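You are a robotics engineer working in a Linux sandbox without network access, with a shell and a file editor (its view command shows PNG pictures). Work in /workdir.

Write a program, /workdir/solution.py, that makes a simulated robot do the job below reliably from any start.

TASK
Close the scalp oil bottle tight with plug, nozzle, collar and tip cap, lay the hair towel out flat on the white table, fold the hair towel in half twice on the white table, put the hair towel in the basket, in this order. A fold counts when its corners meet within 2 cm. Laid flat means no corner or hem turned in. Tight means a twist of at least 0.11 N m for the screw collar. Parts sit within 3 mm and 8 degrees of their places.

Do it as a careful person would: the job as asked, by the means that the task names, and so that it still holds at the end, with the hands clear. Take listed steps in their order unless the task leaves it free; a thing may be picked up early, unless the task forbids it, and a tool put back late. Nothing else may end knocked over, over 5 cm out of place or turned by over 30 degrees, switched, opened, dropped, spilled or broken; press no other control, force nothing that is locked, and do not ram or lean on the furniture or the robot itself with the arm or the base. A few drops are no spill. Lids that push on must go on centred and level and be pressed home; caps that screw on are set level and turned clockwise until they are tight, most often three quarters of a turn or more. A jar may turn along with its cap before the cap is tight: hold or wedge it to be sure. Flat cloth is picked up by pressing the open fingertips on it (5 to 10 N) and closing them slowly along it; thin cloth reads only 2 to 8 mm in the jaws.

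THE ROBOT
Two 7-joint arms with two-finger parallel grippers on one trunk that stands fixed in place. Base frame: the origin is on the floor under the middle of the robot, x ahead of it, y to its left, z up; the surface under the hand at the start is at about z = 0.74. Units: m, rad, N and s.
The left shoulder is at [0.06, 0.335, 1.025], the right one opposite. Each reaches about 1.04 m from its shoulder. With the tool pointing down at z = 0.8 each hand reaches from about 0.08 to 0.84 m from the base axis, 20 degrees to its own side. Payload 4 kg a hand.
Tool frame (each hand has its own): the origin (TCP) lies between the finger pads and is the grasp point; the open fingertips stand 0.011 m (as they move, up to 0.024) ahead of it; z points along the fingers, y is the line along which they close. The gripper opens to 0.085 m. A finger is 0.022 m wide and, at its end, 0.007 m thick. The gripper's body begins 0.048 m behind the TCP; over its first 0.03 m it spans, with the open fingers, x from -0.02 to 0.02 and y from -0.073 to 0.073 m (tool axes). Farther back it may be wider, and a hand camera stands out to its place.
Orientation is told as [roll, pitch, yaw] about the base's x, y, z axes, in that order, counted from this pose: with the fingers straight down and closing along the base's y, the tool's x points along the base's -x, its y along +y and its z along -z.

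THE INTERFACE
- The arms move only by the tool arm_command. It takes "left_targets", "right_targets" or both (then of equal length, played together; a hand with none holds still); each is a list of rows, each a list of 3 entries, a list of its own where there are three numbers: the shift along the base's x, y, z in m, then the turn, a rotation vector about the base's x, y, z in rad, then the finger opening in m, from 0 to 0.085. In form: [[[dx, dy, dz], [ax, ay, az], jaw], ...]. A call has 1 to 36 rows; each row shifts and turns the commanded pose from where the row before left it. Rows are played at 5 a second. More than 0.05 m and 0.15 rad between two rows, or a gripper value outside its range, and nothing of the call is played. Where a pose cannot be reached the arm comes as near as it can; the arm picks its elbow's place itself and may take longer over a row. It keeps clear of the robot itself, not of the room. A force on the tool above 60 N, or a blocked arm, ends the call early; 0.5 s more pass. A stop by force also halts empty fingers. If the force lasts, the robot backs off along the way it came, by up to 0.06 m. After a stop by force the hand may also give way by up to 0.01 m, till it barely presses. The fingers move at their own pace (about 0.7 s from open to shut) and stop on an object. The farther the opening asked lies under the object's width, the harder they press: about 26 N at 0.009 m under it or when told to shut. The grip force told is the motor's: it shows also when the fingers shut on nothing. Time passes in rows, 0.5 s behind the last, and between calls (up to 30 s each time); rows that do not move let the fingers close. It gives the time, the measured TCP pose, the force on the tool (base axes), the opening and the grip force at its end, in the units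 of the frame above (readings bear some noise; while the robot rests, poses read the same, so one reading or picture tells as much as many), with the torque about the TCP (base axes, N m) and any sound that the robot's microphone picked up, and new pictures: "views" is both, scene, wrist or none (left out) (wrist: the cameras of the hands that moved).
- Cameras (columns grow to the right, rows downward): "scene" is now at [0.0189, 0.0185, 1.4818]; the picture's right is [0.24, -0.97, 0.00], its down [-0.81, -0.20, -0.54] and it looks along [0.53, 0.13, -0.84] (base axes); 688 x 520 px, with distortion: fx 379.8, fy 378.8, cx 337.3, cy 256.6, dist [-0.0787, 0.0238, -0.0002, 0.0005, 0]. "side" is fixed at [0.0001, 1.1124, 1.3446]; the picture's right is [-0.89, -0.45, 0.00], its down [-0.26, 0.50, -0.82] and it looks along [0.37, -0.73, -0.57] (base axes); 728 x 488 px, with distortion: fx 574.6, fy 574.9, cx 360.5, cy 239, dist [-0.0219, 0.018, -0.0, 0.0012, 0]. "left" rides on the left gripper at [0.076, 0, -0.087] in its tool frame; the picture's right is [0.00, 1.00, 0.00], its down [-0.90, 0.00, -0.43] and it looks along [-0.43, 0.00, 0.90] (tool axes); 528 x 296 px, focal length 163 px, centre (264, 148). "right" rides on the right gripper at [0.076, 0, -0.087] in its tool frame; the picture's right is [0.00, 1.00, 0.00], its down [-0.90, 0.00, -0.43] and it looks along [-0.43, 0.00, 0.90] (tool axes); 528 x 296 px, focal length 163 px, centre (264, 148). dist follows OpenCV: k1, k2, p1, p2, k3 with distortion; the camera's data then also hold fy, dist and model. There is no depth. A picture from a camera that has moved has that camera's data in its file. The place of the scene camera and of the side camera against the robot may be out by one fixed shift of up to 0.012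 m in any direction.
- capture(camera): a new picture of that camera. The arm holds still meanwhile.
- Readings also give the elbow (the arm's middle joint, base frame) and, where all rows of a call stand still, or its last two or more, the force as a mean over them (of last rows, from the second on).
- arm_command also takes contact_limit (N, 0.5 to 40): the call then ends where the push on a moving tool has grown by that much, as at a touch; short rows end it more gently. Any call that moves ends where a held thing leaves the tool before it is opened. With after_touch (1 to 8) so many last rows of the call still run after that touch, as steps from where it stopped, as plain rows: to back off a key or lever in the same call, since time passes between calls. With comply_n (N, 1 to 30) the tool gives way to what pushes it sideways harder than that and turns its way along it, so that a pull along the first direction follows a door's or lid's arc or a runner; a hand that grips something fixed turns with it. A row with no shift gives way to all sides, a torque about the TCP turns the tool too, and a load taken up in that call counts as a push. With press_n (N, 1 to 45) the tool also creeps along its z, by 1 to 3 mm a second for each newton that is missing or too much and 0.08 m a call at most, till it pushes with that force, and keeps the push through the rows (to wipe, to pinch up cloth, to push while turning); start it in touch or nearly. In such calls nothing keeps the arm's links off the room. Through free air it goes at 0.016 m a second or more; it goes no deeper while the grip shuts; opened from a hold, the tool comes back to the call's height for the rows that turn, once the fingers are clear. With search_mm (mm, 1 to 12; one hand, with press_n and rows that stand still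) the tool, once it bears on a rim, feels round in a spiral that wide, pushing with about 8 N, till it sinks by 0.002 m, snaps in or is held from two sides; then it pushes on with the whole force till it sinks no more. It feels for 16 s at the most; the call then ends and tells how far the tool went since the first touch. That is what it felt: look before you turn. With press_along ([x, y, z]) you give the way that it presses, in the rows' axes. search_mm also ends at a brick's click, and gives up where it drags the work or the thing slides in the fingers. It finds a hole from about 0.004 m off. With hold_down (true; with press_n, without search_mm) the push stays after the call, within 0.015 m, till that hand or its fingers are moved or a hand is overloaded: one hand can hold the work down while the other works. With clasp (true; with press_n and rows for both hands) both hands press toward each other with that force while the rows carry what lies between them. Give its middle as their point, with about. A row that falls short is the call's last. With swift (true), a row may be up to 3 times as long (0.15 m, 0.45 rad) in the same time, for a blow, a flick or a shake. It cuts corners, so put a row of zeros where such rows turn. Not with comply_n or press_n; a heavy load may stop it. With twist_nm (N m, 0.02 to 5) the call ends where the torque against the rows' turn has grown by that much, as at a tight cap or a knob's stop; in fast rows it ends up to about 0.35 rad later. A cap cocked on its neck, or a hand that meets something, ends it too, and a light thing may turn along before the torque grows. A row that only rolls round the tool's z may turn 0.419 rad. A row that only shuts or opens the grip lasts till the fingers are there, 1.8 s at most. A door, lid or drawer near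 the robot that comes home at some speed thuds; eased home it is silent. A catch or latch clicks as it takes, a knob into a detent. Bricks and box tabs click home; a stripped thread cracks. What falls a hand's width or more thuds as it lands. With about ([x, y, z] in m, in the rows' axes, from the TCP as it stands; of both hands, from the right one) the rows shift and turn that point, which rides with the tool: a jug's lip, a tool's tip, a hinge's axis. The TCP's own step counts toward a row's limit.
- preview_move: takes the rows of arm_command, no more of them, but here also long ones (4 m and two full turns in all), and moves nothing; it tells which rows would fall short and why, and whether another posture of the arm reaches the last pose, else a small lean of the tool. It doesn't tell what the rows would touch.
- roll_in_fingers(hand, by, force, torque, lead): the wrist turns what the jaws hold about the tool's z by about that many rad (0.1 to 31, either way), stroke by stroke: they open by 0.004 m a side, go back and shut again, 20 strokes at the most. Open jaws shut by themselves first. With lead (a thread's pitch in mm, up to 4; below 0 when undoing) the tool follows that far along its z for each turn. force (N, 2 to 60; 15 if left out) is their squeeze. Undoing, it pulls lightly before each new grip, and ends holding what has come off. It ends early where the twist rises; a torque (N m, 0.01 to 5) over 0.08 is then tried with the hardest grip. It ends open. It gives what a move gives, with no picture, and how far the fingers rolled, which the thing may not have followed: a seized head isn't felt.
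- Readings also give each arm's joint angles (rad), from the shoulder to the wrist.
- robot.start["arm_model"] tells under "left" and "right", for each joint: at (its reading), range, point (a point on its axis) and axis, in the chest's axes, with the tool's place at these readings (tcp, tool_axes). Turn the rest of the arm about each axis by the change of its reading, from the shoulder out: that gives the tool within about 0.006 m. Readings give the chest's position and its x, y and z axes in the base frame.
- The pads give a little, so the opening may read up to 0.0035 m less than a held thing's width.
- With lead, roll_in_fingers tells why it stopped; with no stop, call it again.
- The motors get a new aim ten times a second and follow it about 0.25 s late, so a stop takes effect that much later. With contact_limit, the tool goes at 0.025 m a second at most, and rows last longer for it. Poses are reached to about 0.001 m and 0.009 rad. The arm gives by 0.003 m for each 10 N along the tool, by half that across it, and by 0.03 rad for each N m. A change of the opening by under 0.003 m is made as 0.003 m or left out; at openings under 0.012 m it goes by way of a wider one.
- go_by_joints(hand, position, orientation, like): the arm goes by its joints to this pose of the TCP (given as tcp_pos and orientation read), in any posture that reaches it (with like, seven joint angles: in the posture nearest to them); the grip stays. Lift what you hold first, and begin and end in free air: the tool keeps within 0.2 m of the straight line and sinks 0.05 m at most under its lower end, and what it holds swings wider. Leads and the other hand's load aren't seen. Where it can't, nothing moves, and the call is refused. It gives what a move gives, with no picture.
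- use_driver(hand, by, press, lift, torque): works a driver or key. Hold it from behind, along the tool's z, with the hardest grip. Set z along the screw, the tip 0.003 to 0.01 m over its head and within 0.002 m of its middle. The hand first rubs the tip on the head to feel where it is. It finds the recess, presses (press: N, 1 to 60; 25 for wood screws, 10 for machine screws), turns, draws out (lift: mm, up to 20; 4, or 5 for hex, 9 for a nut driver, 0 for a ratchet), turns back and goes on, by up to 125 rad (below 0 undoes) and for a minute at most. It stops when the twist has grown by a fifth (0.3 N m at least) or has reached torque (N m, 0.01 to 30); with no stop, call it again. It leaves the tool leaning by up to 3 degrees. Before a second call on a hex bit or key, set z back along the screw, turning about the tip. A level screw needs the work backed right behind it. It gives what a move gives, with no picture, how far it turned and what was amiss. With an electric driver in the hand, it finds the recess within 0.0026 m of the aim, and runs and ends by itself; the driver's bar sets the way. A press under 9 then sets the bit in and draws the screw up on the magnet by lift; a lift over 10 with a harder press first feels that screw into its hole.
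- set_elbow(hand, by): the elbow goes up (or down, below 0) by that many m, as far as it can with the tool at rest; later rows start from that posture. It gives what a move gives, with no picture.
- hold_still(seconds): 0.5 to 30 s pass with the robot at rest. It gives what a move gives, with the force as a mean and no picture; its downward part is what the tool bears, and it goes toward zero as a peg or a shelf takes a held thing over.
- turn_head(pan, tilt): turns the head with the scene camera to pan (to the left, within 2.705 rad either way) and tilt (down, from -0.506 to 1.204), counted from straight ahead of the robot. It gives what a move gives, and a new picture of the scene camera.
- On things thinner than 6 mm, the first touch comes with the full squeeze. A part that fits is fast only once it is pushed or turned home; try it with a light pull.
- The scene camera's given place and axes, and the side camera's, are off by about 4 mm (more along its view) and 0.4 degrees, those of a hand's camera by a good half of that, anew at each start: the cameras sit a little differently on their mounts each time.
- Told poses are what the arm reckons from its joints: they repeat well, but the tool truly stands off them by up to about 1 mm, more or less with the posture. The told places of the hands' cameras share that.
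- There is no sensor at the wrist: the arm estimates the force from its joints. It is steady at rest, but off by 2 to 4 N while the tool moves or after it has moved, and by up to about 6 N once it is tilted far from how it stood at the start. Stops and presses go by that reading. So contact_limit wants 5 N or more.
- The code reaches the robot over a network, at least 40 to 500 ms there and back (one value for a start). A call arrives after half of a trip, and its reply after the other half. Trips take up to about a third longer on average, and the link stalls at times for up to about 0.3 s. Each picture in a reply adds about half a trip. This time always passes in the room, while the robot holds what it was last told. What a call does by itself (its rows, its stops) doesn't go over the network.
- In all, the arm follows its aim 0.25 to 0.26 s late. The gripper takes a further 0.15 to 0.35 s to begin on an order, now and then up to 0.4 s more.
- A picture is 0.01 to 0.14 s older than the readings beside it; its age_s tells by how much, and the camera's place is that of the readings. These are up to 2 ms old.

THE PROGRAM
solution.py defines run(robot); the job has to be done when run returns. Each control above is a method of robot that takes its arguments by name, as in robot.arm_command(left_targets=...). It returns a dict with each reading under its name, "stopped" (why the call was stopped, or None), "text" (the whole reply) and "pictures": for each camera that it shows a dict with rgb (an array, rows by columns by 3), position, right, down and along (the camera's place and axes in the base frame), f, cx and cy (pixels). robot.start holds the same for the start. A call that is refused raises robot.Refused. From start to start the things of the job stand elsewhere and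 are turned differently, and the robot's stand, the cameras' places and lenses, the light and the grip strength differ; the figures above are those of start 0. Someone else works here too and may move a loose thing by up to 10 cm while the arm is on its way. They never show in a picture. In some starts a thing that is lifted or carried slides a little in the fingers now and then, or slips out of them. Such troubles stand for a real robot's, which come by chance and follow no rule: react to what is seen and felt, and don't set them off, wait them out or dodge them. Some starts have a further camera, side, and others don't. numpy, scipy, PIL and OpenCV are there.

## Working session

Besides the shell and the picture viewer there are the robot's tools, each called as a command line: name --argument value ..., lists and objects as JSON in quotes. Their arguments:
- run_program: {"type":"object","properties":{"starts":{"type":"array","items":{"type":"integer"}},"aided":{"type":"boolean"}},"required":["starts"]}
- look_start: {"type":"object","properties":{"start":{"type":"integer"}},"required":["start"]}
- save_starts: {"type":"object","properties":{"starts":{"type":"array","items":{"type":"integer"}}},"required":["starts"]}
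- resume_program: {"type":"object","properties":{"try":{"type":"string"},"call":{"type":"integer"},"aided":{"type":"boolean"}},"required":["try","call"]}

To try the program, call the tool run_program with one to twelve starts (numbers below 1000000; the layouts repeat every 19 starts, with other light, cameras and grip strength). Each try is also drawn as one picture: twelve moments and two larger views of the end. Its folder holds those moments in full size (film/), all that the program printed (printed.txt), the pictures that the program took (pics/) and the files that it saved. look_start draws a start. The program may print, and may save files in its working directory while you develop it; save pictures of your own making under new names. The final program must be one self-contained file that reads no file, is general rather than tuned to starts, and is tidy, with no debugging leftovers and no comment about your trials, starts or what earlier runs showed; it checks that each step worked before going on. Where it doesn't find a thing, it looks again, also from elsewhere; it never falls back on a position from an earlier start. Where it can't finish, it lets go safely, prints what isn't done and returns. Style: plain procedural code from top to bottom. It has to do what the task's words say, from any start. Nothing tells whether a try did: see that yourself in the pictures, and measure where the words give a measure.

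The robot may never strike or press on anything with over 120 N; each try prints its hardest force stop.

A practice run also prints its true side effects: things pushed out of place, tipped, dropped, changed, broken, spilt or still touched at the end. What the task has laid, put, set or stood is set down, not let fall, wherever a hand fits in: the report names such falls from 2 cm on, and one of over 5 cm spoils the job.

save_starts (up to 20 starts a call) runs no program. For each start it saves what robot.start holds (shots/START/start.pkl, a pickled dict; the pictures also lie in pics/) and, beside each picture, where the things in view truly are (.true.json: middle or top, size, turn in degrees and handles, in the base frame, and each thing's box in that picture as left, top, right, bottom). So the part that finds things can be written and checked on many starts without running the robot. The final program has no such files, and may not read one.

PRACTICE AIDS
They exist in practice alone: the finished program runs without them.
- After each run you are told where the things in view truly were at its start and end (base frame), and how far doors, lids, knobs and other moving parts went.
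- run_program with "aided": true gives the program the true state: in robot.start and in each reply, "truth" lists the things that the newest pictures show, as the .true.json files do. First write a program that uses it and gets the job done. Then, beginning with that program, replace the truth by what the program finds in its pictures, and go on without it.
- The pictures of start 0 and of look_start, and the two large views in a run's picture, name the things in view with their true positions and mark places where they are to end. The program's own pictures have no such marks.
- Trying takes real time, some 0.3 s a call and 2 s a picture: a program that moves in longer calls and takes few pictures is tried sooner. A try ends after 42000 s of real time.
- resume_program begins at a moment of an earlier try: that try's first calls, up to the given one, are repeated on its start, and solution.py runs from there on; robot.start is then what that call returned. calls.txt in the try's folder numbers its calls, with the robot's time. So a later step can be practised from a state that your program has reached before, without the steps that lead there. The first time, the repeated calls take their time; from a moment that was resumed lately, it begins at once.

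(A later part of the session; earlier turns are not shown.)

View /workdir/v/a.png

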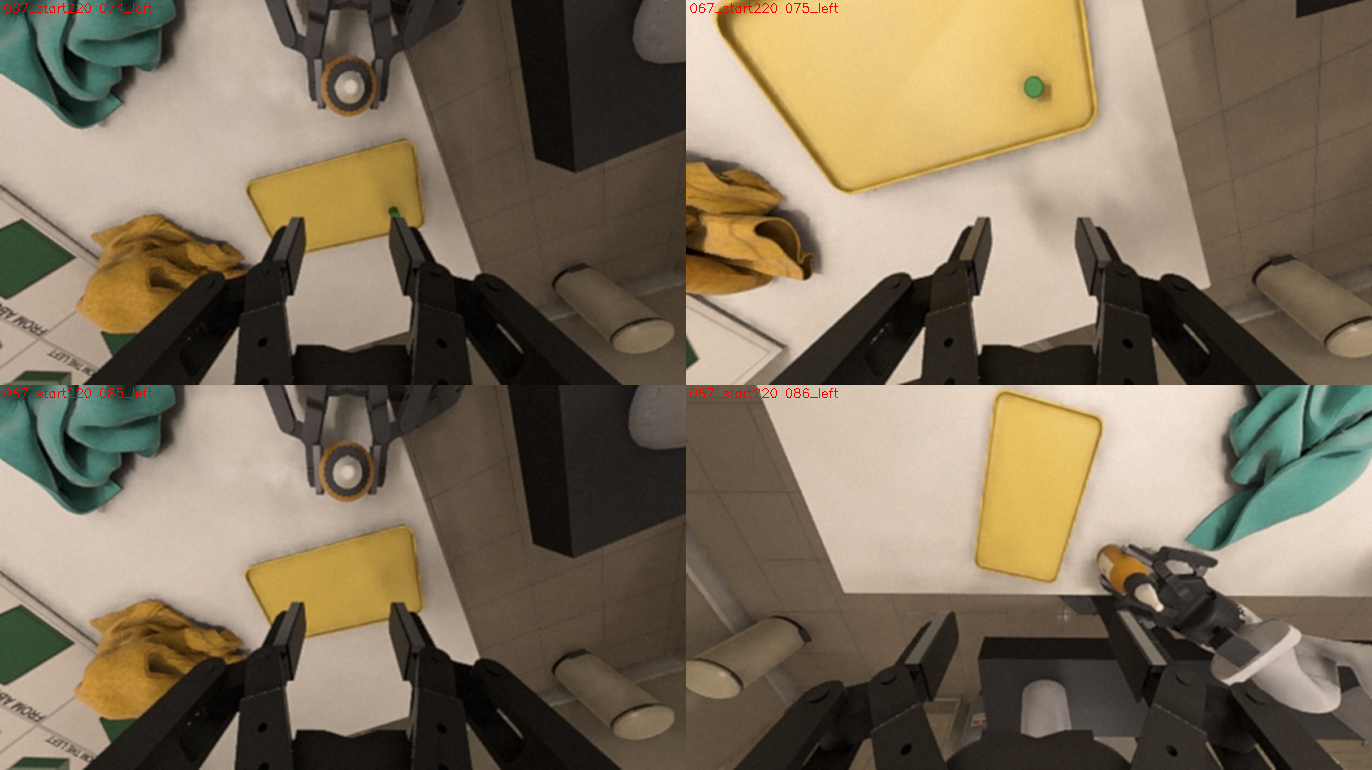

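```bash
cd /workdir; python3 tools/t43.py 057 058 059 060 062 063 2>&1 | sed -E 's/ landz.*\|/ |/' | cut -c1-150
```

```text
057 100 S28 z 32.0 w 14.8 10.4 side [7, 13, 19, 7] moved [51, 56, 59, 35] pz [2, 4, 8, 59] | 17 -> 19
057 101 S48 z 31.0 w 10.8 [] side [-1, 10, 9, 3] moved [48, 52, 37, 41] pz [6, 20, 49, 56] | 12 -> 15
057 102 S48 z 31.0 w 13.2 12.3 side [5, 12, 11, -1] moved [42, 48, 45, 34] pz [3, 13, 29, 48] | 18 -> 19
057 103 S28 z 30.0 w 15.6 14.0 side [15, 22, 32, 24] moved [48, 45, 43, 57] pz [3, 13, 19, 65] | 18 -> 22
057 104 S28 z 31.0 w 15.2 12.8 side [20, 21, 25, 5] moved [41, 38, 36, 46] pz [3, 6, 53, 63] | 21 -> 21
057 105 S48 z 31.0 w 12.8 [] side [-2, 12, 8, 6] moved [47, 50, 47, 38] pz [6, 13, 21, 52] | 14 -> 12
057 106 S48 z 32.0 w 12.4 [] side [-4, 10, 4, 5] moved [43, 51, 39, 31] pz [7, 13, 46, 46] | 19 -> 16
057 107 S28 z 32.0 w 16.0 13.6 side [13, 25, 30, 25] moved [51, 42, 35, 52] pz [7, 13, 27, 68] | 17 -> 21
057 108 S28 z 32.0 w 15.9 12.7 side [13, 28, 26, 22] moved [53, 45, 51, 53] pz [7, 6, 60, 64] | 15 -> 20
057 109 S28 z 33.0 w 9.9 [] side [14, 25, 21, 12] moved [51, 49, 41, 48] pz [3, 5, 48, 46] | 14 -> 14
057 110 S48 z 32.0 w 10.3 [] side [-9, 3, 6, -7] moved [50, 49, 38, 36] pz [8, 19, 49, 49] | 16 -> 20
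057 99 S48 z 32.0 w 11.2 [] side [1, 10, 6, -1] moved [46, 50, 37, 38] pz [2, 20, 45, 52] | 15 -> 16
058 111 S37 z 31.0 w 15.2 12.4 side [14, 22, 17, 4] moved [46, 49, 46, 47] pz [4, 5, 14, 27] | 18 -> 22
058 112 S48 z 33.0 w 13.1 12.0 side [8, -9, 4, 7] moved [59, 50, 54, 47] pz [7, 6, 16, 63] | 18 -> 21
058 113 S37 z 31.0 w 16.1 14.1 side [10, 21, 20, 7] moved [50, 52, 50, 39] pz [6, 9, 19, 56] | 19 -> 16
058 114 S48 z 31.0 w 13.7 12.5 side [2, 11, 11, 0] moved [47, 53, 49, 37] pz [6, 7, 22, 50] | 20 -> 20
058 115 S48 z 32.0 w 10.8 9.6 side [0, 13, 5, 0] moved [42, 52, 49, 40] pz [5, 15, 26, 52] | 16 -> 20
058 116 S48 z 32.0 w 11.2 10.0 side [2, 11, 7, 2] moved [50, 56, 45, 46] pz [7, 8, 49, 62] | 11 -> 16
058 117 S48 z 31.0 w 12.5 11.5 side [-1, 11, 8, -1] moved [47, 56, 49, 39] pz [7, 8, 23, 53] | 16 -> 18
058 118 S48 z 32.0 w 14.0 11.9 side [1, 12, 13, 13] moved [42, 46, 48, 41] pz [8, 14, 27, 39] | 16 -> 14
058 119 S37 z 32.0 w 12.3 11.2 side [5, 13, 12, 10] moved [60, 65, 56, 47] pz [5, 9, 29, 61] | 11 -> 17
058 120 S37 z 30.0 w 13.7 12.9 side [12, 16, 20, 6] moved [57, 62, 45, 41] pz [7, 5, 61, 60] | 18 -> 20
058 121 S37 z 32.0 w 12.5 11.6 side [6, 17, 15, 8] moved [53, 57, 52, 38] pz [10, 16, 21, 55] | 19 -> 15
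058 122 S37 z 31.0 w 14.7 12.9 side [8, 19, 11, 12] moved [50, 54, 51, 38] pz [6, 10, 19, 55] | 18 -> 16
059 123 S43 z 31.0 w 14.7 11.9 side [-3, 9, 20, 24] moved [45, 50, 53, 35] pz [7, 13, 20, 59] | 27 -> 22
059 124 S43 z 30.0 w 14.5 12.8 side [5, 15, 13, 12] moved [53, 58, 56, 39] pz [5, 11, 17, 60] | 12 -> 14
059 125 S43 z 32.0 w 12.0 10.4 side [10, 18, 18, 13] moved [31, 56, 53, 37] pz [7, 8, 29, 59] | 16 -> 187
059 126 S43 z 32.0 w 13.3 11.5 side [12, 19, 18, 5] moved [48, 53, 52, 40] pz [8, 12, 18, 52] | 18 -> 21
059 127 S43 z 31.0 w 13.3 11.8 side [-1, 10, 16, 13] moved [51, 57, 53, 39] pz [6, 7, 22, 56] | 19 -> 16
059 128 S43 z 32.0 w 12.3 11.2 side [-5, 4, 11, 5] moved [55, 63, 66, 44] pz [4, 6, 6, 58] | 18 -> 24
059 130 S43 z 31.0 w 13.1 12.0 side [6, 17, 19, 15] moved [50, 57, 53, 40] pz [6, 9, 28, 61] | 15 -> 15
059 131 S43 z 30.0 w 15.2 11.6 side [-2, 7, 13, 8] moved [49, 55, 60, 38] pz [4, 5, 5, 57] | 18 -> 21
059 132 S43 z 31.0 w 12.5 11.6 side [2, 15, 14, 9] moved [48, 57, 52, 42] pz [6, 9, 21, 61] | 16 -> 14
059 133 S43 z 32.0 w 14.4 11.5 side [-3, 3, 18, 1] moved [42, 48, 48, 45] pz [5, 11, 27, 29] | 24 -> 41
059 134 S43 z 32.0 w 13.2 12.0 side [9, 17, 17, 3] moved [48, 57, 51, 36] pz [8, 9, 18, 56] | 17 -> 19
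```

```bash
cd /workdir && for r in 052 053 054 057 058; do d=$(ls -d runs/${r}_* | head -1); echo "=== $r"; sed -n '/^def lay_in_basket/,/^def [a-z_]*(/p' $d/solution.py | head -19 | cut -c1-170 | grep -E "grips =|slant|depth|way =|stations|reach|let_go"; tail -16 $d/solution.py | grep -E "V.update|KINDS|BITES" | cut -c1-260; done
```

```text
=== 052
    grips = {"right": on_hem(left, right, body, V["depth4"], inset)}
    way = ((-0.012, 0.275), (-0.008, 0.215), (0.03, 0.175), (0.11, 0.1), *V["land4"])
    stations = [(middle + spun([LONG / 4 - gone, SHORT / 4 - inset], turn), z, 0) for gone, z in way]
    hold = take_up(robot, grips, body, turn, stations[0][0], stations[0][1], 0.1, layers=4)
        carry(robot, hold, stations[1:], step=0.015)
        let_go(robot, grips, -toward(turn) if V["led4"] else None)
    V.update(VARIANTS[names[4]], late=names[4])
    V.update(cap=5400, shift=(0.012, 0.009)[k % 2], off2=(0.024, 0.03)[k // 10])
=== 053
    grips = {"right": on_hem(left, right, body, V["depth4"], inset)}
    way = ((-0.012, 0.275), (-0.008, 0.215), (0.03, 0.175), (0.11, 0.1), *V["land4"])
    stations = [(middle + spun([LONG / 4 - gone, SHORT / 4 - inset], turn), z, 0) for gone, z in way]
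    hold = take_up(robot, grips, body, turn, stations[0][0], stations[0][1], 0.1, layers=4)
        carry(robot, hold, stations[1:], step=0.015)
        let_go(robot, grips, -toward(turn))
    V.update(cap=8400, round=0)
=== 054
    grips = {"right": on_hem(left, right, body, V["depth4"], inset)}
    way = ((-0.012, 0.279), (-0.008, 0.219), (0.03, 0.179), (0.11, 0.104), *V["land4"])
    stations = [(middle + spun([LONG / 4 - gone, SHORT / 4 - inset], turn), z, 0) for gone, z in way]
    hold = take_up(robot, grips, body, turn, stations[0][0], stations[0][1], 0.1, layers=4)
        carry(robot, hold, stations[1:], step=0.015)
        let_go(robot, grips, -toward(turn))
    V.update(cap=6600, peek=False, land4=LANDS["MC"[k % 2]])
=== 057
    body, (middle, turn), slant = heading(across(right - left)), place["basket"], V["slant"]
    depth, inset = V["depth4"] * toward(slant) + [0, SHORT / 4 - LONG / 4 * np.tan(slant)]
    grips = {"right": dict(on_hem(left, right, body, depth, inset), closing=body - slant)}
    trail, tail = turn - slant, toward(slant) @ [LONG / 4, SHORT / 4]
    reach = tail + LONG / 4 / np.cos(slant) - 0.033 - V["depth4"]
    way = ((-0.012, reach + 0.099), (-0.008, reach + 0.039), (0.03, reach), (reach - 0.07, 0.104), (reach - 0.02, 0.066), (reach - 0.004, 0.052))
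    stations = [(middle + V["bias"] * toward(turn) + (tail - gone) * toward(trail), z, 0) for gone, z in way]
    hold = take_up(robot, grips, body - slant, trail, stations[0][0], stations[0][1], 0.1, layers=4)
        carry(robot, {"right": (np.zeros(2), nearest_turn(trail - np.pi / 2, hold["right"][1], np.pi))}, stations[1:], step=0.015)
        let_go(robot, grips, -toward(trail))
    V.update(cap=5400, peek=False, bias=0.008)
=== 058
    body, (middle, turn), slant = heading(across(right - left)), place["basket"], V["slant"]
    depth, inset = V["depth4"] * toward(slant) + [0, SHORT / 4 - LONG / 4 * np.tan(slant)]
    grips = {"right": dict(on_hem(left, right, body, depth, inset), closing=body - slant)}
    trail, tail = turn - slant, toward(slant) @ [LONG / 4, SHORT / 4]
    reach = tail + LONG / 4 / np.cos(slant) - 0.033 - V["depth4"]
    way = ((-0.012, reach + 0.099), (-0.008, reach + 0.039), (0.03, reach), (reach - 0.07, 0.104), (reach - 0.02, 0.066), (reach - 0.004, 0.052))
    stations = [(middle + V["bias"] * toward(turn) + (tail - gone) * toward(trail), z, 0) for gone, z in way]
    hold = take_up(robot, grips, body - slant, trail, stations[0][0], stations[0][1], 0.1, layers=4)
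        carry(robot, {"right": (np.zeros(2), nearest_turn(trail - np.pi / 2, hold["right"][1], np.pi))}, stations[1:], step=0.015)
        let_go(robot, grips, -toward(trail))
    V.update(cap=4200, peek=False, bias=0.008)
```

```bash
cd /workdir && ls && wc -l dev/s?.py solution.py
```

```text
__pycache__
dev
pics
runs
shots
solution.py
start0
tools
v
   224 dev/s1.py
   265 dev/s2.py
   212 dev/s3.py
   486 dev/s4.py
    48 dev/s5.py
  1197 solution.py
  2432 total
```

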